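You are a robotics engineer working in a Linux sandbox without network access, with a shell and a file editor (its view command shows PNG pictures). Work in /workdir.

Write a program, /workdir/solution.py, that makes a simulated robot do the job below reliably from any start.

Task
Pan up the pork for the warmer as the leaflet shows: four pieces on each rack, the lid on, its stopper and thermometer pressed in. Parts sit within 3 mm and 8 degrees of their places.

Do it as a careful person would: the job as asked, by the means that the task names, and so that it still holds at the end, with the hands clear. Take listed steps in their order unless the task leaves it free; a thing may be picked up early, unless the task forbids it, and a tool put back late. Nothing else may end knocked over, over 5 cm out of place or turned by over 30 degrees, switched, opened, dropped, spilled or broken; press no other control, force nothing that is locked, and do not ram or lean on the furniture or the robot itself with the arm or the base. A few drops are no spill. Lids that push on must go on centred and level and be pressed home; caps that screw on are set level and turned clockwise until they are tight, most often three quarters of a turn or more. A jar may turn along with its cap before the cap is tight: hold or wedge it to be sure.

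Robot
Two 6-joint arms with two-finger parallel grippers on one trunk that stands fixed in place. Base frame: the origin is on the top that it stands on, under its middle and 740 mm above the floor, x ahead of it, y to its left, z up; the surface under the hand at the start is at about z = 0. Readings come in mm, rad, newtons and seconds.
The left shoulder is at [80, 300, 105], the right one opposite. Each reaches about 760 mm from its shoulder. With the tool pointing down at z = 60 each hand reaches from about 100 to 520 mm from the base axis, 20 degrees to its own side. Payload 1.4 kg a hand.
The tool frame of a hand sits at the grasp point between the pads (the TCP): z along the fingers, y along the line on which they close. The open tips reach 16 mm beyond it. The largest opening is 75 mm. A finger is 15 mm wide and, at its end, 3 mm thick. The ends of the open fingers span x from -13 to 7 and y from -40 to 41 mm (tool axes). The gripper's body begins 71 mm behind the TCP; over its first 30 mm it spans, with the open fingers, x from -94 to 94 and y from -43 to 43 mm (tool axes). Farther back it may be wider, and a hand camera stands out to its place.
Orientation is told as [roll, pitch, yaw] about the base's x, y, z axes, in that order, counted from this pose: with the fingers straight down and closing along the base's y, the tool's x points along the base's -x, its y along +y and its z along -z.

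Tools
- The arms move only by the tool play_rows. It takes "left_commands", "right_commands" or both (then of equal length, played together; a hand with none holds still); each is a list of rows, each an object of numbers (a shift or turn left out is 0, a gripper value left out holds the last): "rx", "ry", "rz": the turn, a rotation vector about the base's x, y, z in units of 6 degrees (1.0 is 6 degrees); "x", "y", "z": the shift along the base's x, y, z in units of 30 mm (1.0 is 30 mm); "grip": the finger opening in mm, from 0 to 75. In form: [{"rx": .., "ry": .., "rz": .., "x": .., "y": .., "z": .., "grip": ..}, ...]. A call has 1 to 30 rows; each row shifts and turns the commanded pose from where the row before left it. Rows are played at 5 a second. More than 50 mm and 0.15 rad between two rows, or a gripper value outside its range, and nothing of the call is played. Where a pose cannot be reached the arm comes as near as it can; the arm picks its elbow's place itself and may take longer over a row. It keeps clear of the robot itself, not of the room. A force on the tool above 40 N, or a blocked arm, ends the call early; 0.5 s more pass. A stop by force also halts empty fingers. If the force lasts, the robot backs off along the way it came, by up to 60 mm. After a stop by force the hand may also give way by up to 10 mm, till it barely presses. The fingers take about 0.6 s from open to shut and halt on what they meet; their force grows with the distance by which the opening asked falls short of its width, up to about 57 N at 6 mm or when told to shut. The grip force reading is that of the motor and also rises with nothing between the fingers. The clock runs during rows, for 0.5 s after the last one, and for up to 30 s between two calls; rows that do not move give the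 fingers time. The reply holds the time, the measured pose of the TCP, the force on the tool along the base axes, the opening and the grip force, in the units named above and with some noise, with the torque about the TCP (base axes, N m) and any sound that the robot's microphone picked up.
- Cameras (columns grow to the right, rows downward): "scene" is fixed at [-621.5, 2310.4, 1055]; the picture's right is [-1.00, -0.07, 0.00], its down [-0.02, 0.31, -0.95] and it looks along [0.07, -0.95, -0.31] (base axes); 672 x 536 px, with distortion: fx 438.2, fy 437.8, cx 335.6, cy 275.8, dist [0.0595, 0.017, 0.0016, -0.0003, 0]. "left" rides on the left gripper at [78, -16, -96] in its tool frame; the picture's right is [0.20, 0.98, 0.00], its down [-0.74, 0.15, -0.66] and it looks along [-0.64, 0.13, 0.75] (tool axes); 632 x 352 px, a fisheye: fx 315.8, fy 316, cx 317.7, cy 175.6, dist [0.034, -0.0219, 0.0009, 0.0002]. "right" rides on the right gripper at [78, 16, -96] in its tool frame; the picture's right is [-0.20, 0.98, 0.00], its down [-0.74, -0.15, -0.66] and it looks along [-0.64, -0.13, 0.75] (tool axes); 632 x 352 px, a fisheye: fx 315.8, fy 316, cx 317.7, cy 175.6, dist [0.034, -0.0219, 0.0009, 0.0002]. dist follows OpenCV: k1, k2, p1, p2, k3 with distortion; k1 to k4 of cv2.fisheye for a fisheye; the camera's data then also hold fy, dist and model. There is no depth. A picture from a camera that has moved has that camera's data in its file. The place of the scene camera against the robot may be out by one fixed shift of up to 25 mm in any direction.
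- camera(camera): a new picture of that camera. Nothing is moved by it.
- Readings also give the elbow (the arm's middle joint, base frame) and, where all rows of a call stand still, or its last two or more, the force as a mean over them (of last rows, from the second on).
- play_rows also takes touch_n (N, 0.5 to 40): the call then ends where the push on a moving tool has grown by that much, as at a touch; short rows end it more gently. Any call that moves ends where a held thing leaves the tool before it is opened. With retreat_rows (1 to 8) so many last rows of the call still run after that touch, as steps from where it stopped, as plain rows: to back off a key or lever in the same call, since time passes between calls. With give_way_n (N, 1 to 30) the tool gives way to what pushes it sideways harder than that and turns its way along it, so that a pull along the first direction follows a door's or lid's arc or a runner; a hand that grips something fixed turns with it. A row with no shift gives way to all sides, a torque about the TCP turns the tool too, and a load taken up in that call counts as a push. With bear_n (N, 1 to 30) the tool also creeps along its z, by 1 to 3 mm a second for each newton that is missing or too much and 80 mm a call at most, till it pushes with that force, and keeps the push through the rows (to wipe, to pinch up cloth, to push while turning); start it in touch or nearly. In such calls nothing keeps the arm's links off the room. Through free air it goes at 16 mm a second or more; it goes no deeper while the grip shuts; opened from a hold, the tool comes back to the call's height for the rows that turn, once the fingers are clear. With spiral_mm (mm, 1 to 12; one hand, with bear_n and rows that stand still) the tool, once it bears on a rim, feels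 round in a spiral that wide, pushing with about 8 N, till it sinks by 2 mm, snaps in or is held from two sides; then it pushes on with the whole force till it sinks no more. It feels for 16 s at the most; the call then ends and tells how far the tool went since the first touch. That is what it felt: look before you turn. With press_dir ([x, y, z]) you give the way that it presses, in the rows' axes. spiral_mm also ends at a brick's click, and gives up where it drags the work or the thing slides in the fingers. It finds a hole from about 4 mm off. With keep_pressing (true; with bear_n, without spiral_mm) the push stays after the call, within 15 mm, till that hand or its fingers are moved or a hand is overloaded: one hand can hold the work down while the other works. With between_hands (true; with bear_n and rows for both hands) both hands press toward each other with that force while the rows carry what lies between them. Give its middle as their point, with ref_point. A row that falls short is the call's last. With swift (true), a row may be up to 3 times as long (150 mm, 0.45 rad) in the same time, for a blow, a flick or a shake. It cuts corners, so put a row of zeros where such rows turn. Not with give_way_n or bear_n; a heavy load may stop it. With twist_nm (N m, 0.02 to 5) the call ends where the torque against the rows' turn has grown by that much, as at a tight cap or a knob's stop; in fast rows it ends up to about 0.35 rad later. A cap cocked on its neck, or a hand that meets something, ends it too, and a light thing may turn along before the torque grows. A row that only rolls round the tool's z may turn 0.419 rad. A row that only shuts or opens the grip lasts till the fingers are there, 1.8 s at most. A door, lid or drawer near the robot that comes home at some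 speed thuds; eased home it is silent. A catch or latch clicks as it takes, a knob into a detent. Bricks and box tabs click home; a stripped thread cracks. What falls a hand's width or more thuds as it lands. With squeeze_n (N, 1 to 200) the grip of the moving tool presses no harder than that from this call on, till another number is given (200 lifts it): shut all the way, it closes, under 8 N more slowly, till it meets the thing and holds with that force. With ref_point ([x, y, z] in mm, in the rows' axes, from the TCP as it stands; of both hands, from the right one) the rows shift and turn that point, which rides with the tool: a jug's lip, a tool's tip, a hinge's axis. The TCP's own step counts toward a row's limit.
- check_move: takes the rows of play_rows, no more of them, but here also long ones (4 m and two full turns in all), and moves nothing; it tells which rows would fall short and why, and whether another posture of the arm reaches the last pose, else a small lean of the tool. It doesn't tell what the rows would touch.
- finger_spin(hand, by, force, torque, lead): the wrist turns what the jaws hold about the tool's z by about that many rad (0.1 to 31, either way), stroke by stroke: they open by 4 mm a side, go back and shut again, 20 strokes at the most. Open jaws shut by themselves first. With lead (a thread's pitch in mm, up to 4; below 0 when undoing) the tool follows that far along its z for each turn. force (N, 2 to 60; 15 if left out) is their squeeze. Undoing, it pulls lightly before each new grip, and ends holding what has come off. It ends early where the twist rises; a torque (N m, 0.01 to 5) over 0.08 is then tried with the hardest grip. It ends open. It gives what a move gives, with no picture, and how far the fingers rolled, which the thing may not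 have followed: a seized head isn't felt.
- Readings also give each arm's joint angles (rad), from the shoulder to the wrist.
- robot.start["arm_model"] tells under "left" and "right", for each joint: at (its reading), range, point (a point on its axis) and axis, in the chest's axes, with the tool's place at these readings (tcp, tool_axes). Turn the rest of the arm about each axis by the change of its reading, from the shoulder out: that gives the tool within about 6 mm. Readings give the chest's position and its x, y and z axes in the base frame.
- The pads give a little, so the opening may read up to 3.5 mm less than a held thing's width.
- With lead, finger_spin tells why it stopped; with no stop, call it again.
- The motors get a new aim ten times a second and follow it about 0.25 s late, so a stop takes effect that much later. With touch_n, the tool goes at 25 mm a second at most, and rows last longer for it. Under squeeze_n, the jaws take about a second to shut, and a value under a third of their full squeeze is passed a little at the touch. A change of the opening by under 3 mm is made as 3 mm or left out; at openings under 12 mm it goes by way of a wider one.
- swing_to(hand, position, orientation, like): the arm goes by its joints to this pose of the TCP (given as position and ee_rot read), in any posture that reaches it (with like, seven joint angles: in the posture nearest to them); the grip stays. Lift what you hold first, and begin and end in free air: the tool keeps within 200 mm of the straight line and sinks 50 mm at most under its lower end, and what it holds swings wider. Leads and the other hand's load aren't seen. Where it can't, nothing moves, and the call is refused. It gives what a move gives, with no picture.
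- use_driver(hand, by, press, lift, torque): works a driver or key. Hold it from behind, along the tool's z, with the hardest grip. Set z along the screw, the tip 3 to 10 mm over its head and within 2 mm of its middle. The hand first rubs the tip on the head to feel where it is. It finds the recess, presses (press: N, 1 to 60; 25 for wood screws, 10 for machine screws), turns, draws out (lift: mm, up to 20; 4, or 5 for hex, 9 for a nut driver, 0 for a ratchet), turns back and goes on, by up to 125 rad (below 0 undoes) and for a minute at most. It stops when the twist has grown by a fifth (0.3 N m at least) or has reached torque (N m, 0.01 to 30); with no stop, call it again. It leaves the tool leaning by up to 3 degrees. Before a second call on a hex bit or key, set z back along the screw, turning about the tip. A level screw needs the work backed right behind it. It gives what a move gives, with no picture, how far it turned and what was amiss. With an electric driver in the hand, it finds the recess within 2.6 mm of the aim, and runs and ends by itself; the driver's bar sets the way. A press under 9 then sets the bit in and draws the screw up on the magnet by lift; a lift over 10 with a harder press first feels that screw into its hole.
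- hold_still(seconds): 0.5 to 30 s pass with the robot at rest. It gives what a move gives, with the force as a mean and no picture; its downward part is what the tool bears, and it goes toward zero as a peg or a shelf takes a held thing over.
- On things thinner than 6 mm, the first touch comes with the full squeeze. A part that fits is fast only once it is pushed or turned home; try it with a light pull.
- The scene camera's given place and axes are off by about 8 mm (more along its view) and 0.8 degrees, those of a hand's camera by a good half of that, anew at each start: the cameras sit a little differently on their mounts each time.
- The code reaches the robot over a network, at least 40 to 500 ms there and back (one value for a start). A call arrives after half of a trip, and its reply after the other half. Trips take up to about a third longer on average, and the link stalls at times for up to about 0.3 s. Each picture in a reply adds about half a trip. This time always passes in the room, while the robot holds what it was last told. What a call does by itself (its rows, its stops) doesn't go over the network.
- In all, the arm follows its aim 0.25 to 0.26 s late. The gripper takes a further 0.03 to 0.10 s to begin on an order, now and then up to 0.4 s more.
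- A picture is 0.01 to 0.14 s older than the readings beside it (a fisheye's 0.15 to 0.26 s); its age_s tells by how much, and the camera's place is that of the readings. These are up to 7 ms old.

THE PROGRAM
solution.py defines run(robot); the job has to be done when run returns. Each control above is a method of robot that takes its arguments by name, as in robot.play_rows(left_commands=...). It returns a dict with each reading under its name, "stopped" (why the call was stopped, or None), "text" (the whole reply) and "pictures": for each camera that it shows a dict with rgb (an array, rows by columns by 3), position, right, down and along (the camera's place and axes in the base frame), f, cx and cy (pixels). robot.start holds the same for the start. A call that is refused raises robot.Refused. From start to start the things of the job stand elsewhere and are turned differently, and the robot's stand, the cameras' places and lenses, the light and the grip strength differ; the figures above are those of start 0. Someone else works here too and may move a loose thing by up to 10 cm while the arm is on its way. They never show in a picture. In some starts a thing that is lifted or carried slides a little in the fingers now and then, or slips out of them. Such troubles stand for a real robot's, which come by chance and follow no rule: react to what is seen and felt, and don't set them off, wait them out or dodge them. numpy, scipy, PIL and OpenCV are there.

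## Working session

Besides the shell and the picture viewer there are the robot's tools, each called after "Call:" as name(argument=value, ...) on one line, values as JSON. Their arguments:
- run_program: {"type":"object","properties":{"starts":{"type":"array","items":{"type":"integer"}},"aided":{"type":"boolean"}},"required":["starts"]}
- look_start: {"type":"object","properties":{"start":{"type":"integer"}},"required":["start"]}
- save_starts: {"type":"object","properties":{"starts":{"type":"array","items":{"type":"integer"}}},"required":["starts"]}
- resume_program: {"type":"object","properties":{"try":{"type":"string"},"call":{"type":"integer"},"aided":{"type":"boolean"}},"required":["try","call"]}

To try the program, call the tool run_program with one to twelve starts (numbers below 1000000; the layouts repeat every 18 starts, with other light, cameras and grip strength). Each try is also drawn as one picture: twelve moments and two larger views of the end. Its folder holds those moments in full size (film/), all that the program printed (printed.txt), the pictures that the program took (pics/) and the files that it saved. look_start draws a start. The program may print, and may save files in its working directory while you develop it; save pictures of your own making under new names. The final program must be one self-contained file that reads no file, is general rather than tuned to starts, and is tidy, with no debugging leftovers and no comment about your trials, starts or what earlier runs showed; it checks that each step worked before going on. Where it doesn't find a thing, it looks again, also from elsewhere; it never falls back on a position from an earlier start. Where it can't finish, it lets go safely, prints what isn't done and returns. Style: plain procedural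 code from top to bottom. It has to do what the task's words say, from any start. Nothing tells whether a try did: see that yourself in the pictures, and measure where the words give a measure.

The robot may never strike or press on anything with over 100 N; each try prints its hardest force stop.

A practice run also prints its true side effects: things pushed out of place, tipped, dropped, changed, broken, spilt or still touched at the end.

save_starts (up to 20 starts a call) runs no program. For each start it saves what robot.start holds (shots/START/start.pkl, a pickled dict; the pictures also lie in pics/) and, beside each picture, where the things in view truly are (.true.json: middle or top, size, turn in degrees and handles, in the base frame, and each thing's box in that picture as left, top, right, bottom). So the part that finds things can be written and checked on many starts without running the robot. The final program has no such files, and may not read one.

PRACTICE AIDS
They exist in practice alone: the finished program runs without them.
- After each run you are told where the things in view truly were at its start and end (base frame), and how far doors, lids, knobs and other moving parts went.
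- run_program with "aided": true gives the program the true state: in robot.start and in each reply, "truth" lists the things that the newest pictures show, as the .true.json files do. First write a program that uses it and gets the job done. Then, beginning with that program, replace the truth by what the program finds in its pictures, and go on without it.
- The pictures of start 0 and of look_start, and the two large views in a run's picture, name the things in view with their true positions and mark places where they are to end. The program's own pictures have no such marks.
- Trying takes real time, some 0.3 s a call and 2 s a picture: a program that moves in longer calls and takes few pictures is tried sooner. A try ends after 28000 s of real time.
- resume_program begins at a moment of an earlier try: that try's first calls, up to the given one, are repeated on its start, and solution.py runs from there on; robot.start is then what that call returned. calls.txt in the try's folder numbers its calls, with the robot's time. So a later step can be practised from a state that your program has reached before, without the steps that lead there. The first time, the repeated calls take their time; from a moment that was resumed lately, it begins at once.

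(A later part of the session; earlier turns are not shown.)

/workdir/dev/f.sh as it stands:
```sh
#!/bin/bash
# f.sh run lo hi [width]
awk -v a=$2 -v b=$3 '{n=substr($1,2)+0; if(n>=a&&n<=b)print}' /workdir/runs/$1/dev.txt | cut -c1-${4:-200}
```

```bash
cd /workdir; dev/f.sh 021_start57 292 310 190; dev/f.sh 021_start57 420 440 190 | head -20; dev/f.sh 021_start57 895 1010 190 | grep -v "  look" | cut -c1-180 | head -70
```

```text
[293 492s]   look low:0.3/0.83/2 tal:0.3/0.79/5 pan:0.4/0.73/2 lea:0.4/0.83/4 | pork True err [ 0.6 -0.4 -0.5] yaw 0.2 tilt 0/0
[293 492s]   MEASURE [ 46.  -1. 229.] [99  0  0  0  0  1  0  0]
[295 494s]   look low:0.4/0.81/1 tal:0.2/0.63/0 lid:0.3/0.65/1 pan:0.3/0.73/1 | pork True err [ 1.2  0.6 -0.5] yaw 0.2 tilt 0/0
[295 494s]   MEASURE [-35.   2. 222.] [99  0  0  0  0  1  0  0]
[295 494s] INSPECT pork 14 err [ 0.6 -0.4 -0.5] yaw 0.2 tilt 0/0 => err [ 1.1 -0.2 -0.5] yaw 0.2 tilt 0/0 [1.1 0.2 0.2] TRUE off [-0.3  0.3] z [13.0, 53.0] yaw -0 tilt 0
[297 497s]   look tal:1.0/0.79/3 lea:0.2/0.86/1 | tall rack True err [-0.  -0.6 -0.4] yaw 0.5 tilt 0/0
[297 497s] INSPECT tall rack 3 err [-0.  -0.2 -0.3] yaw 0.6 tilt 0/0 => err [-0.  -0.6 -0.4] yaw 0.5 tilt 0/0
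[297 497s] PLAN left tall rack 3 [436. 618.  -0.] -> [341. 254.   4.]  cost 0.7 lean 28 tilt 0 true 0 cpu 79
[299 503s]   TWIN tall rack [ 0. 12.] 0.47
[299 503s]   FOLLOW tall rack 3 True [30.9 67.8 -0. ] err [-0.2  0.1 -0.4] yaw 0.1 tilt 0/0
[299 503s]   look tal!:1.0/0.15/14 lea:0.5/0.77/3 tal:1.0/0.48/4 | tall rack True err [-0.2  0.1 -0.4] yaw 0.1 tilt 0/0
[301 510s]   look tal:0.8/0.80/6 lea:0.4/0.92/3 | tall rack True err [ 1.2 -0.3 -0.4] yaw -0.1 tilt 0/0
[301 510s]   TWIN tall rack [ 0. 12.] 0.81
[301 510s] INSPECT tall rack 3 err [-0.2  0.1 -0.4] yaw 0.1 tilt 0/0 => err [ 1.2 11.7 -0.4] yaw -0.1 tilt 0/0
[301 510s] PLAN left tall rack 3 [455. 687.  -0.] -> [260. 595.   0.] RELAY cost 3.7 lean 44 tilt -0 true 0 cpu 84
[303 516s]   TWIN tall rack [ 0. 12.] 0.4
[303 516s]   TWIN tall rack [  0. -36.] 0.38
[303 516s]   FOLLOW tall rack 3 False [0. 0. 0.] err [ 1.2 11.7 -0.4] yaw -0.1 tilt 0/0
[303 516s]   look tal!:1.0/0.32/4 lea:0.5/0.81/5 | tall rack False err [ 1.2 11.7 -0.4] yaw -0.1 tilt 0/0
[303 516s] PRINT setback: the tall rack is not seen before the hand
[303 516s] RECOVER <run_path>.Setback: the tall rack is not seen before the hand
[304 518s]   grip (36,) 36.0 0.1
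[306 523s]   look tal:0.8/0.64/0 lea:0.3/0.93/1 | tall rack True err [ 0.9 10.8 -1.1] yaw 0.2 tilt 0/0
[306 523s]   TWIN tall rack [  0. -12.] 0.79
[306 523s] INSPECT tall rack 3 err [ 1.2 11.7 -0.4] yaw -0.1 tilt 0/0 => err [ 0.9 -1.2 -1.1] yaw 0.2 tilt 0/0
[306 523s] PLAN left tall rack 3 [468. 687.  -1.] -> [208. 583.   0.] RELAY cost 4.1 lean 40 tilt 0 true 0 cpu 88
[308 530s]   TWIN tall rack [ 0. 12.] 0.41
[308 530s]   TWIN tall rack [  0. -36.] 0.4
[308 530s]   FOLLOW tall rack 3 False [0. 0. 0.] err [ 0.9 -1.2 -1.1] yaw 0.2 tilt 0/0
[308 530s]   look tal!:1.0/0.41/1 lea:0.4/0.80/4 | tall rack False err [ 0.9 -1.2 -1.1] yaw 0.2 tilt 0/0
[308 530s] PRINT setback: the tall rack is not seen before the hand
[308 530s] RECOVER <run_path>.Setback: the tall rack is not seen before the hand
[309 532s]   grip (36,) 36.0 0.0
[421 844s]   look tal:0.7/0.81/0 lea:0.4/0.89/3 | tall rack True err [-0.1 -0.8 -0.7] yaw 0.0 tilt 1/0
[421 844s] INSPECT tall rack 3 err [-0.1 -1.4 -1.5] yaw 0.2 tilt 1/0 => err [-0.1 -0.8 -0.7] yaw 0.0 tilt 1/0
[421 844s] PLAN left tall rack 3 [467. 686.  -0.] -> [304. 584.   0.] RELAY cost 12.7 lean 39 tilt -0 true 0 cpu 163
[423 852s]   TWIN tall rack [ 0. 12.] 0.43
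[423 852s]   TWIN tall rack [  0. -36.] 0.43
[423 852s]   FOLLOW tall rack 3 False [0. 0. 0.] err [-0.1 -0.8 -0.7] yaw 0.0 tilt 1/0
[423 852s]   look tal!:1.0/0.44/8 lea:0.4/0.78/3 | tall rack False err [-0.1 -0.8 -0.7] yaw 0.0 tilt 1/0
[423 852s] PRINT setback: the tall rack is not seen before the hand
[423 852s] RECOVER <run_path>.Setback: the tall rack is not seen before the hand
[424 854s]   grip (36,) 36.0 0.0
[426 859s]   look tal:0.8/0.72/0 lea:0.3/0.96/1 | tall rack True err [-0.7 -1.5 -1.4] yaw 0.1 tilt 1/0
[426 859s] INSPECT tall rack 3 err [-0.1 -0.8 -0.7] yaw 0.0 tilt 1/0 => err [-0.7 -1.5 -1.4] yaw 0.1 tilt 1/0
[426 859s] PLAN left tall rack 3 [468. 685.  -1.] -> [194. 550.   0.] RELAY cost 12.9 lean 39 tilt -0 true 0 cpu 166
[428 866s]   look tal:1.0/0.46/7 lea:0.4/0.81/3 | tall rack True err [ 0.  -0.8 -2.4] yaw 0.4 tilt 0/0
[431 870s]   look tal!:0.9/0.35/2 lea:0.4/0.83/4 | None
[434 875s]   settle 3  [-2.8  2.2 -2.8] [ 0.8 -0.  -0.1] 0.2 deg [-0.4, 0.8, 0.5]
[435 876s]   grip (0, 200) 3.6 58.5
[439 883s]   held False [0. 0. 0.] [0. 0. 0.] err [-0.7 -0.1 -0.9] yaw 0.2 tilt 1/1
[439 883s]   look  | None
[440 884s]   settle 1  [ 2.3 -0.3  3.3] [-1.7  0.4 -0.4] 0.3 deg [-0.8, -0.3, -1.7]
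[899 1657s]   settle 8 BLOCKED [0.7 4.2 6.3] [-2.  -1.  -2.2] 0.4 deg [-0.1, -1.5, 1.0]
[900 1658s]   grip (36,) 35.8 0.1
[907 1669s]   REST thermometer err [ 0.1 -0.1 -1.3] yaw -0.0 tilt 56/56
[907 1669s] INSPECT thermometer 16 err [-0.9 -0.4 -0.7] yaw -0.0 tilt 55/56 => err [ 0.1 -0.1 -1.3] yaw -0.0 tilt 56/56
[907 1669s] PLAN left thermometer 16 [198. 147.   0.] -> [340. 181. 113.]  cost 1.5 lean 28 tilt 0 true 56 cpu 269
[913 1691s]   TEXT None | ["left hand out of reach, approached as far as the arm can: row 1 (row 1: the arm would meet the robot's body; short by 4.0 mm and 0.0 rad)"] [[-1.4, 0.9,
[915 1692s]   TEXT None | ["left hand out of reach, approached as far as the arm can: row 1 (row 1: the arm would meet the robot's body; short by 5.0 mm and 0.0 rad)"] [[-0.1, 0.8,
[916 1694s]   settle 2 BLOCKED [-16.3   2.8  28.5] [-28.7   6.   56.7] 1.2 deg [0.6, 0.0, -0.6]
[916 1694s] PRINT setback: the fingers did not get round the thermometer
[916 1694s] RECOVER <run_path>.Setback: the fingers did not get round the thermometer
[917 1694s]   grip (58,) 58.0 0.0
[918 1696s]   TEXT None | ["left hand out of reach, approached as far as the arm can: row 3 (row 3: the arm would meet the robot's body; short by 10.0 mm and 0.105 rad)"] [[0.1, -0
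[918 1696s] PRINT setback: the left arm fell short of its goal
[918 1696s] PLAN left thermometer 16 [199. 146.   0.] -> [341. 181. 113.]  cost 2.4 lean 31 tilt -16 true 56 cpu 271
[922 1702s]   TEXT None | ["left hand out of reach, approached as far as the arm can: row 4 (row 4: the arm would meet the robot's body; short by 6.0 mm and 0.0 rad)"] [[0.1, 0.4, 
[924 1704s]   TEXT None | ["left hand out of reach, approached as far as the arm can: row 1 (row 1: the arm would meet the robot's body; short by 5.0 mm and 0.0 rad)"] [[-1.4, 0.2,
[925 1705s]   settle 2 BLOCKED [-8.8 -1.6 14. ] [-14.8  -1.7  27.8] 1.3 deg [0.0, -0.1, -0.3]
[925 1705s] PRINT setback: the fingers did not get round the thermometer
[925 1705s] RECOVER <run_path>.Setback: the fingers did not get round the thermometer
[926 1706s]   grip (58,) 58.0 0.1
[927 1707s]   TEXT None | ["left hand out of reach, approached as far as the arm can: row 3 (row 3: the arm would meet the robot's body; short by 11.0 mm and 0.122 rad)"] [[0.3, 0.
[927 1707s] PRINT setback: the left arm fell short of its goal
[927 1707s] PLAN left thermometer 16 [199. 146.   2.] -> [341. 181. 113.]  cost 2.7 lean 25 tilt 8 true 56 cpu 273
[933 1722s]   settle 1  [ 0.8 -0.9  0.8] [ 1.3  0.2 -1.1] 0.4 deg [-0.1, 0.2, -0.7]
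[934 1724s]   grip (0, 200) 40.4 58.0
[939 1736s]   held True [ 1.3 -0.1  8.7] [-0.1  7.5  0.7] err [-0.   2.6  0.2] yaw -0.0 tilt 7/6
[940 1738s]   settle 1  [-4.2 -4.3 -5.4] [0.7 0.3 0.5] 0.2 deg [-0.7, -0.6, -0.2]
[942 1739s]   held True [0.2 0.3 0.3] [-0.3  0.4 -0. ] err [-0.2  2.4  0.2] yaw -0.0 tilt 1/6
[945 1743s]   settle 3  [0.7 0.2 0.5] [-0.2  0.6 -0.6] 0.2 deg [-0.5, 0.3, -0.5]
[949 1748s]   settle 4  [-0.2  0.6 -0.6] [ 0.1 -0.3 -0.4] 0.1 deg [0.2, -0.2, -0.7]
[954 1756s]   settle 3  [-2.1  2.8  0.8] [0.7 0.2 0.3] 0.1 deg [-1.3, -0.3, -1.1]
[962 1766s]   settle 6  [4.7 3.6 1.4] [-0.3  0.8 -0.4] 0.1 deg [0.6, -0.2, -0.8]
[963 1768s] PRINT setback: the thermometer has slipped
[964 1769s] PRINT setback: the thermometer has slipped
[964 1769s] RECOVER <run_path>.Setback: the thermometer has slipped
[966 1772s]   grip (58,) 58.0 0.2
[969 1775s]   FOLLOW thermometer 16 True [-17.  -14.2   0.3] err [-2.1 -0.8  0.7] yaw 0.0 tilt 57/56
[971 1778s]   REST thermometer err [-1.8 -0.7 -0.5] yaw 0.0 tilt 57/56
[971 1778s] INSPECT thermometer 16 err [-1.3  1.9 -6. ] yaw -0.0 tilt 0/6 => err [-1.8 -0.7 -0.5] yaw 0.0 tilt 57/56
[975 1788s] INSPECT lid 4 err [ 0.6  0.8 -0.2] yaw 0.4 tilt 0/0 => err [ 1.   0.7 -0.1] yaw 0.4 tilt 0/0 [3.  1.3 1.4] TRUE off [ 1. -2.] z [55.0, 168.0] yaw 0 tilt 0
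[975 1788s] PLAN left thermometer 16 [325. 170. 131.] -> [343. 182. 113.]  cost 4.0 lean 22 tilt -21 true 56 cpu 282
[982 1803s]   settle 1  [0.3 1.8 0.7] [ 0.   0.5 -1.1] 0.2 deg [-0.8, 0.1, 0.9]
[983 1804s]   grip (0, 200) 39.8 58.0
[987 1811s]   held True [0.5 0.2 0.2] [-0.1  1.4  0.1] err [-2.1 -2.2 -0.6] yaw 0.0 tilt 2/0
[988 1813s]   settle 1  [ 2.9 -2.9 -1.1] [-1.1  2.2 -0.5] 0.6 deg [0.5, -1.4, -0.2]
[990 1814s]   held True [ 0.2 -0.1 -0.1] [ 0.   0.3 -0.2] err [-2.2 -2.3 -0.8] yaw 0.0 tilt 1/2
[991 1816s]   settle 1  [-1.3  0.6 -0.4] [-0.3 -0.3  0.4] 0.5 deg [0.6, -0.2, 0.3]
[991 1816s]   settle 0  [-0.3 -0.3  0.4] [-0.3 -0.3  0.4] 0.5 deg [0.6, -0.2, 0.3]
[993 1819s] HOLE thermometer calls 2 h 9.5
[997 1824s]   TEXT None | ['heard: snap'] [[4.1, -0.7, 11.5]]
[998 1826s] PRESS True calls 5 from z 122.2 moved [ -0.4  -0.7 -10.2]
[999 1827s]   grip (58,) 58.0 0.1
[1002 1830s] PLACED thermometer [2.4 0.3 0.4] TRUE off [ 0.5 -0.2] z [112.0, 151.0] yaw 43 tilt 0
[1006 1838s] INSPECT lid 4 err [ 1.5  0.2 -0.2] yaw 0.3 tilt 0/0 => err [ 1.7  0.2 -0.3] yaw 0.3 tilt 0/0 [2.6 1.2 0.9] TRUE off [ 1. -2.] z [55.0, 168.0] yaw 0 tilt 0
[1008 1841s] INSPECT thermometer 16 err [-1.6  0.  -0. ] yaw 0.0 tilt 1/0 => err [-1.8  0.2 -0. ] yaw 0.0 tilt 1/0 [1.2 0.5 0.7] TRUE off [ 0.5 -0.1] z [112.0, 151.0] yaw 43 tilt 0
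[1009 1845s] END real 2884 s, cpu 284 s
```

```bash
cd /workdir; wc -l src/*.py; ls; ls dev; cat dev/mk.sh
```

```text
   179 src/a_base.py
   152 src/b_models.py
   169 src/c_fit.py
    72 src/d_search.py
   277 src/e_filter.py
   167 src/f_find.py
    61 src/f_roll.py
   122 src/g_space.py
   143 src/h_move.py
   261 src/i_look.py
   255 src/j_plan.py
   225 src/k_handle.py
    99 src/l_job.py
  2182 total
dev
pics
runs
shots
solution.py
src
start0
v
a1.py
a2.py
a3.py
a4.py
a5.py
a6.py
a7.py
a8.py
a9.py
acc.py
b1.py
b2.py
ba.pkl
ba.py
c1.py
cal_start11.pkl
cal_start4.pkl
cam.py
cv1.py
d1.py
d10.py
d11.py
d12.py
d13.py
d2.py
d3.py
d4.py
d5.py
d6.py
d7.py
d8.py
d9.py
data.py
e1.py
e2.py
e3.py
e4.py
e5.py
e6.py
e7.py
e8.py
ed.py
f.sh
f1.py
f2.py
f3.py
f4.py
fr1.py
fr2.py
fr3.py
fr4.py
g1.py
g2.py
g3.py
g4.py
g5.py
geo.py
h.py
h2.py
items.py
k1.py
k10.py
k2.py
k3.py
k4.py
k5.py
k6.py
k7.py
k8.py
k9.py
kin.py
lay.pkl
lay.py
layouts.py
lcal.pkl
lcal.py
lcal2.pkl
lcal2.py
leaf.py
lfit.py
lfit2.py
lib.py
logs.py
m.py
m1.py
m2.py
m3.py
m4.py
m5.py
m6.py
m7.py
mk.sh
mont.py
mount.py
moves.py
mt2.py
n1.py
n2.py
n3.py
o1.py
p1.py
p2.py
p3.py
p4.py
p5.py
pinch.npy
q1.py
q2.py
q3.py
q4.py
q5.py
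q6.py
q7.py
q8.py
r.py
r1.py
r2.py
r3.py
r4.py
r5.py
r6.py
s1.py
s2.py
s3.py
sc1.py
sc2.py
sets.pkl
sets.py
shim.py
snap.py
sum.py
sv.py
sv2.py
sv3.py
sv4.py
t.py
t1.py
t10.py
t2.py
t3.py
t4.py
t5.py
t6.py
t7.py
t8.py
t9.py
th.pkl
th1.py
th2.py
tips.py
tr.py
tr1.py
u1.py
u2.py
u3.py
u4.py
u5.py
u6.py
u7.py
u8.py
u9.py
v.py
views.pkl
w1.py
w2.py
w3.py
w4.py
w5.py
w6.py
w7.py
w8.py
ws.py
xlib.py
z.py
#!/bin/bash
# [MODE=x] mk.sh [run call] : development build;  mk.sh final : clean build
cd /workdir
cat src/[a-y]_*.py > solution.py
[ "$1" = final ] && exit
cat dev/shim.py >> solution.py
[ -n "$1" ] && sed -i "s|^_RESUME = None|_RESUME = ('/workdir/runs/$1', $2)|" solution.py
[ -n "$CAP" ] && sed -i "s|^_CAP = .*|_CAP = $CAP|" solution.py
[ -n "$MODE" ] && sed -i "s|^_MODE = None|_MODE = '$MODE'|" solution.py
python3 -c "import solution"
```

```bash
cd /workdir; cat src/a_base.py src/b_models.py
```

```text
"""Pan up the pork: two racks with four pieces each, then the lid, its stopper and its thermometer.

Lengths are in mm and poses are 4 x 4 matrices in the frame of the table.  The hand cameras fit
models of the parts; one Kalman filter holds the poses of the parts and the errors of both arms.
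"""
import re
from contextlib import suppress
from itertools import chain, islice, product

import cv2
import numpy as np
from scipy.sparse.csgraph import dijkstra
from scipy.spatial.transform import Rotation


class Record:
    """A bag of named values."""

    def __init__(self, **values):
        vars(self).update(values)


class Setback(Exception):
    """A step went wrong in a way that a fresh look and another try may mend."""


# ------------------------------------------------------------------ poses

UP = np.array([0.0, 0.0, 1.0])
DEG = np.pi / 180


def shift(x=0.0, y=0.0, z=0.0):
    pose = np.eye(4)
    pose[:3, 3] = x, y, z
    return pose


def turn(axis, angle):
    """Rotation about axis 0, 1 or 2; an array of angles gives a stack of poses."""
    angle = np.asarray(angle, float)
    pose = np.zeros(angle.shape + (4, 4))
    i, j = (axis + 1) % 3, (axis + 2) % 3
    pose[..., axis, axis] = pose[..., 3, 3] = 1
    pose[..., i, i] = pose[..., j, j] = np.cos(angle)
    pose[..., j, i] = np.sin(angle)
    pose[..., i, j] = -np.sin(angle)
    return pose


def inverse(pose):
    return np.linalg.inv(pose)


def carry(pose, points):
    return points @ np.swapaxes(pose[..., :3, :3], -1, -2) + pose[..., None, :3, 3]


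def nudge(pose, step):
    """Shift a pose by step[:3] and turn it about its own origin by the rotation vector step[3:]."""
    moved = pose.copy()
    moved[:3, :3] = cv2.Rodrigues(np.array(step[3:], float))[0] @ pose[:3, :3]
    moved[:3, 3] += step[:3]
    return moved


def difference(pose, origin):
    """The step that nudges origin to pose."""
    rotation = Rotation.from_matrix(pose[:3, :3] @ origin[:3, :3].T)
    return np.r_[pose[:3, 3] - origin[:3, 3], rotation.as_rotvec()]


def heading(pose):
    return np.arctan2(pose[1, 0], pose[0, 0])


def length(vectors):
    return np.sqrt(np.sum(np.square(vectors), axis=-1))


def unit(vectors):
    return vectors / (length(vectors)[..., None] + 1e-9)


# ------------------------------------------------------------------ arms

SIDE = {"left": 1.0, "right": -1.0}
JOINT_LOW = np.array([-2.583, -1.536, 0.40, -1.536, 0.25, -2.059])
JOINT_HIGH = np.array([3.019, 2.059, 3.054, 1.536, 2.89, 2.059])
UPPER_ARM, FOREARM, ELBOW_BEND = 264.0, np.hypot(60, 245), np.arctan2(60, 245)
TCP_FROM_WRIST = np.array([44.0, 0.0, 166.3])
FINGERS_DOWN = turn(1, np.pi)


def mount(hand):
    return shift(60, 300 * SIDE[hand], 105)


def links(hand, joints):
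    """Frames of the six links and of the tool, for one set of joint angles or a stack of them."""
    side, q = SIDE[hand], np.moveaxis(np.asarray(joints, float), -1, 0)
    frames = [mount(hand) @ turn(2, -side * q[0])]
    for step in (shift(20) @ turn(1, q[1]), shift(z=UPPER_ARM) @ turn(1, q[2]),
                 shift(-60, 0, 245) @ turn(1, q[3]), shift(z=74) @ turn(0, side * (np.pi / 2 - q[4])),
                 turn(2, -side * q[5]), shift(*TCP_FROM_WRIST)):
        frames.append(frames[-1] @ step)
    return np.stack(frames, -3)


def solve_joints(hand, tool):
    """Joint angles for tool poses; NaN where the wrist is out of reach."""
    side = SIDE[hand]
    wrist = tool[..., :3, 3] - tool[..., :3, :3] @ TCP_FROM_WRIST - mount(hand)[:3, 3]
    azimuth = np.arctan2(wrist[..., 1], wrist[..., 0])
    local = turn(2, -azimuth) @ tool
    pitch = np.arctan2(local[..., 0, 2], local[..., 2, 2]) % (2 * np.pi)
    swing = np.arcsin(np.clip(-local[..., 1, 2], -1, 1))
    rest = turn(0, -swing) @ turn(1, -pitch) @ local
    out = np.hypot(wrist[..., 0], wrist[..., 1]) - 20 - 74 * np.sin(pitch)
    rise = wrist[..., 2] - 74 * np.cos(pitch)
    cosine = (out ** 2 + rise ** 2 - UPPER_ARM ** 2 - FOREARM ** 2) / (2 * UPPER_ARM * FOREARM)
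    bend = np.arccos(np.where(np.abs(cosine) < 1, cosine, np.nan))
    shoulder = np.arctan2(out, rise) - np.arctan2(FOREARM * np.sin(bend), UPPER_ARM + FOREARM * np.cos(bend))
    elbow = bend + ELBOW_BEND
    return np.stack([-side * azimuth, shoulder, elbow, pitch - shoulder - elbow, np.pi / 2 - side * swing,
                     -side * np.arctan2(rest[..., 1, 0], rest[..., 0, 0])], -1)


def joint_room(joints):
    """Angle left to the nearest joint limit; negative where there is no solution."""
    return np.nan_to_num(np.minimum(joints - JOINT_LOW, JOINT_HIGH - joints).min(-1), nan=-1.0)


def joint_axes(hand, frames):
    side = SIDE[hand]
    return np.stack([frames[..., link, :3, axis] * sign for link, (axis, sign) in
                     enumerate([(2, -side), (1, 1), (1, 1), (1, 1), (0, -side), (2, -side)])], -2)


def weight_torques(hand, frames, load=0.0):
    """Torque in N m that the arm's own weight and a load in kg put on each joint."""
    origins = frames[..., :3, 3]
    along = frames[..., 6, :3, 2]
    masses = [(1, 1.47, (origins[..., 1, :] + origins[..., 2, :]) / 2),
              (2, 0.98, (origins[..., 2, :] + origins[..., 3, :]) / 2),
              (3, 0.46, (origins[..., 3, :] + origins[..., 4, :]) / 2),
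              (4, 0.35, origins[..., 4, :] + 10 * along),
              (5, 0.60, origins[..., 4, :] + 80 * along), (5, load, origins[..., 6, :])]
    axes, torques = joint_axes(hand, frames), np.zeros(frames.shape[:-3] + (6,))
    for link, mass, centre in masses:
        lever = centre[..., None, :] - origins[..., :link + 1, :]
        torques[..., :link + 1] += 9.81e-3 * mass * (lever[..., 0] * axes[..., :link + 1, 1]
                                                     - lever[..., 1] * axes[..., :link + 1, 0])
    return torques


# ------------------------------------------------------------------ cameras

FOCAL, CENTRE = np.array([315.8, 316.0]), np.array([317.7, 175.6])
DISTORTION = (0.034, -0.0219, 0.0009, 0.0002)
WIDTH, HEIGHT = 632, 352


def camera_mount(hand):
    side = SIDE[hand]
    axes = [[0.2028 * side, 0.9792, 0], [-0.7386, 0.1529 * side, -0.6566], [-0.643, 0.1332 * side, 0.7542]]
    pose = shift(78, -16.2 * side, -96.3)
    pose[:3, :3] = Rotation.from_matrix(np.transpose(axes)).as_matrix()
    return pose


def project(points):
    """Pixels of points given in the frame of a hand camera."""
    radius = np.hypot(points[..., 0], points[..., 1]) + 1e-9
    angle = np.minimum(np.arctan2(radius, points[..., 2]), 1.5)
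    bent = angle * np.polyval(DISTORTION[::-1] + (1.0,), angle ** 2)
    return CENTRE + FOCAL * points[..., :2] * (bent / radius)[..., None]


# ------------------------------------------------------------------ models of the things

GREY, MEAT, RED, BLUE, MOTTLE = range(5)


def strip(corners, spacing, radius=0.0, bright=0, face=(0, 0), up=UP, channel=GREY):
    """Edge samples along a polyline.

    A row holds the point, the tangent, the brighter side, the direction that it shows to, the radius
    if it is a bright bar, and the picture channel.  Sides count outward from a counterclockwise loop.
    """
    corners = np.array(corners, float)
    steps = np.diff(corners, axis=0)
    ends = np.r_[0, np.cumsum(length(steps))]
    count = max(round(ends[-1] / spacing), 1)
    places = (np.arange(count) + 0.5) * ends[-1] / count
    index = np.searchsorted(ends, places) - 1
    tangents = unit(steps[index])
    outward = unit(np.cross(tangents, up))
    return np.column_stack([corners[index] + (places - ends[index])[:, None] * tangents, tangents, bright * outward,
                            face[0] * outward + face[1] * np.array(up), np.full(count, radius), np.full(count, channel)])


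def loop(half_x, half_y, corner, z, x=0.0, y=0.0):
    """A closed counterclockwise rectangle with round corners."""
    arcs = []
    for quarter, signs in enumerate([(1, 1), (-1, 1), (-1, -1), (1, -1)]):
        angles = (quarter + np.linspace(0, 1, 7)) * np.pi / 2
        centre = np.multiply(signs, (half_x - corner, half_y - corner)) + (x, y)
        arcs.append(np.c_[centre + corner * np.c_[np.cos(angles), np.sin(angles)], np.full(7, z)])
    return np.vstack(arcs + [arcs[0][:1]])


def ring(radius, z, x=0.0, y=0.0):
    return loop(radius, radius, radius, z, x, y)


def slab(half_x, half_y, corner, low, high, x=0.0, y=0.0, wall=np.inf):
    """An upright solid over a rounded rectangle; hollow if a wall thickness is given."""
    return np.array([x, y, (low + high) / 2, half_x - corner, half_y - corner, (high - low) / 2, corner, wall])


def distance_to(solids, points, beyond):
    """Signed distance from points to the nearest of the (pose, slabs) solids, exact up to beyond."""
    flat = points.reshape(-1, 3)
    nearest = np.full(len(flat), beyond + 1.0)
    for pose, slabs in solids:
        local = (flat - pose[:3, 3]) @ pose[:3, :3]
        size = slabs[:, 3:6] + slabs[:, 6:7] * [1, 1, 0] + beyond
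        close = np.all((local > (slabs[:, :3] - size).min(0)) & (local < (slabs[:, :3] + size).max(0)), 1)
        if close.any():
            x, y, z = np.moveaxis(np.abs(local[close, None] - slabs[:, :3]) - slabs[:, 3:6], -1, 0)
            side = np.hypot(np.maximum(x, 0), np.maximum(y, 0)) + np.minimum(np.maximum(x, y), 0) - slabs[:, 6]
            side = np.maximum(side, -side - slabs[:, 7])
            gap = np.hypot(np.maximum(side, 0), np.maximum(z, 0)) + np.minimum(np.maximum(side, z), 0)
            nearest[close] = np.minimum(nearest[close], gap.min(1))
    return nearest.reshape(points.shape[:-1])


def tipped(bodies, degrees):
    """The pose in which these bodies touch the ground when they are tipped so far."""
    pose = turn(0, degrees * DEG)
    return shift(z=-carry(pose, np.vstack(bodies))[:, 2].min()) @ pose


def model(name, slabs, edges=(), bodies=(), toppled=(), **options):
    """A kind of thing; its origin lies on the surface that it stands on.

    slabs fill its volume, edges are its visible lines, and bodies are convex parts known by their outline.
    sketch, if given, stands in for both in the search.  twins are the moves after which it looks much the same.
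    toppled are the angles at which it comes to rest when it falls over.
    """
    traits = dict(channel=GREY, roughness=0.3, spacing=3.0, needed=0.45, period=np.pi, opaque=True, mass=0.02,
                  sketch=[], twins=[], rests=[shift()] + [tipped(bodies, degrees) for degrees in toppled])
    return Record(name=name, slabs=np.array(slabs), edges=np.vstack([np.zeros((0, 14)), *edges]), bodies=list(bodies),
                  **{**traits, **options})


def rack_model(name, deck, half_width):
    """Wires along x at the height deck, raised cross bars, a tab in the middle and four legs."""
    bars = (-133.6, -73.5, 73.5, 133.6)
    edges = [strip([(-128, y, deck), (128, y, deck)], 8 if abs(y) == 60 else 24, 1.2) for y in range(-60, 61, 12)]
    edges += [strip([(x, -56, deck + 6.9), (x, 56, deck + 6.9)], 4, 1.5) for x in bars]
    edges += [strip([(0, -22, deck + 32.3), (0, 22, deck + 32.3)], 4, 2)]
    slabs = [slab(136, 62, 0, deck - 2, deck + 1.5), slab(2, 25, 0, deck, deck + 33)]
    slabs += [slab(1.5, 62, 0, deck, deck + 8.5, x) for x in bars]
    slabs += [slab(2, 2, 0, 0, deck, x, y) for x in (-116, 116) for y in (2 - half_width, half_width - 2)]
    return model(name, slabs, edges, mass=0.15, twins=[shift(y=12 * wires) for wires in (-3, -2, -1, 1, 2, 3)])


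def lathe(*profile):
    """Corners of a round convex body from (radius, z) pairs."""
    return np.vstack([ring(radius, z) for radius, z in profile])


def skin(profile, spacing):
    """Samples all over a loaf that is given by the half length, half width and height of its contours."""
    parts = []
    for low, high in zip(profile, profile[1:]):
        _, out, up = high - low
        count = round(np.hypot(out, up) / spacing)
        for x, y, z in low + np.outer(np.arange(count) + 0.5, high - low) / count:
            parts.append(strip(loop(x, y, y, z), spacing, face=unit(np.array([up, -out]))))
    return np.vstack(parts)


PAN_FLOOR, LOW_DECK, TALL_DECK, GRATE_TOP = 4.0, 7.9, 60.4, 18.0
GROMMET_X, GROMMET_Z, HANDLE_Z = 73.5, 78.5, 105.0
PORK_BOX, PORK_AXIS = np.array([104.0, 46.0]), 21.0
PORK_PROFILE = np.array([(30, 1, 0), (41, 12, 0.3), (46, 17, 2.5), (50.3, 19.5, 10), (50.4, 20.5, 20), (44, 17.5, 32),
                         (33, 10.5, 38.6), (23, 0.5, 40)])
PAN = model("pan", [slab(158, 92, 39, 55, 60, wall=9), slab(151, 86, 34, 0, 55, wall=5), slab(145, 80, 30, 0, PAN_FLOOR)],
            [strip(loop(149.3, 83, 31, 59.8), 7, bright=1), strip(loop(157.6, 91.9, 39.7, 59.3), 7),
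             strip(loop(146.6, 81.4, 29.6, 2.2), 7, bright=1, face=(1, -0.25))], needed=0.4)
LOW_RACK = rack_model("low rack", LOW_DECK, 62.5)
TALL_RACK = rack_model("tall rack", TALL_DECK, 76)
LID = model("lid", [slab(157, 91, 39, 0, 8), slab(148, 82, 30, 8, 40), slab(145, 79, 27, 40, 68), slab(137, 71, 20, 68, 76),
                    slab(40, 6, 6, 99, 112), slab(6, 6, 6, 76, 99, -34), slab(6, 6, 6, 76, 99, 34)],
            [strip([(-24, 0, HANDLE_Z), (24, 0, HANDLE_Z)], 3, 6)]
            + [strip(ring(8, 80.2, x), 3, bright=-1, face=(1, 0.1)) for x in (-34, 34)]
            + [strip(ring(radius, z, side * GROMMET_X), spacing, bright=bright) for side, radius, z, spacing, bright in
               ((-1, 11.3, GROMMET_Z, 3, -1), (-1, 6, 77.2, 2.4, 1), (1, 9.1, GROMMET_Z, 3, -1), (1, 2.6, 77.2, 1.6, 1))],
            [loop(157, 91.2, 39.5, 5.5),
             np.vstack([loop(144.6 + more, 78.7 + more, 27 + more, z) for more, z in ((3.9, 7), (0, 59), (-2.8, 65.7), (-14, 74.7))])],
            sketch=[strip(loop(157, 91.2, 39.5, 5.5), 16), strip(loop(142, 76, 24, 66), 24), strip([(-30, 0, HANDLE_Z), (30, 0, HANDLE_Z)], 2, 6)]
            + [strip(ring(10, GROMMET_Z, x), 3, bright=-1) for x in (-GROMMET_X, GROMMET_X)], 
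            twins=[turn(2, np.pi)], spacing=7.0, needed=0.4, mass=0.45)
GRATE = model("grate", [slab(152, 140, 8, 0, 13.5), slab(149, 128, 0, 13.5, GRATE_TOP)],
              [strip([(-146, y, 17), (146, y, 17)], 20, 1.5) for y in np.linspace(-126.4, 126.4, 15)]
              + [strip(loop(151, 137.4, 4, 11.4), 8)], needed=0.35, opaque=False)
PORK = model("pork", [slab(50, 21.5, 20, 0, 28), slab(44, 16, 15, 28, 40)],
             bodies=[np.vstack([loop(x, y, y, z) for x, y, z in PORK_PROFILE[2:-1]])], skin=skin(PORK_PROFILE, 2.5),
             channel=MEAT, roughness=2.0, spacing=4.0, needed=0.4, mass=0.1)
STOPPER = model("stopper", [slab(5.3, 5.3, 5.3, 0, 8), slab(13, 13, 13, 8, 12), slab(8.5, 8.5, 8.5, 12, 28.5)],
                bodies=[lathe((4.7, 0), (5.4, 1), (5.4, 7.9)), lathe((13, 7.9), (13, 10.9), (7.7, 13)),
                        lathe((7.7, 13), (8.7, 25.9), (7.3, 27.9))], toppled=(47, 106), channel=RED, spacing=1.5, period=0.0)
THERMOMETER = model("thermometer",
                    [slab(2.2, 2.2, 2.2, 0, 21.5), slab(7.5, 7.5, 7.5, 21.5, 25.5), slab(21, 21, 21, 25.5, 38)],
                    [strip(ring(18.8, 37.7), 1, bright=-1, face=(0, 1)), strip(ring(21, 35.6), 4, face=(1, -0.5))],
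                    [lathe((2.2, 0), (2.2, 22)), lathe((7.5, 21.5), (7.5, 26)),
                     lathe((19.7, 25.5), (21, 27.6), (21, 35.5), (19.1, 37.7))],
                    sketch=[strip(ring(18.8, 37.7), 2, bright=-1)], toppled=(56,), spacing=2.0, needed=0.35, period=0.0)
HELD_THERMOMETER = model("held thermometer", THERMOMETER.slabs,
                         [strip(ring(19.1, 37.7), 2.5, bright=-1, face=(0, 1)), strip(ring(21, 35.6), 3, face=(1, -0.5))],
                         THERMOMETER.bodies, spacing=1.5)
HOLDER = model("holder", [slab(60, 22, 0, 0, 30), slab(81, 11, 0, 0, 5)],
               bodies=[np.vstack([loop(58.5, 20.5, 0, z) for z in (0, 30)])], channel=BLUE, roughness=1.0, needed=0.35)
LEAFLET = model("leaflet", [slab(212, 96 - z / 4, 0, z, z + 45, y=z / 4) for z in range(0, 265, 45)],
                [strip([(-210, -94, 3), (210, -94, 3), (210, 42, 265), (-210, 42, 265), (-210, -94, 3)], 12,
                       bright=-1, up=(0, -0.89, 0.46))], roughness=2.0, needed=0.35, period=2 * np.pi)
```

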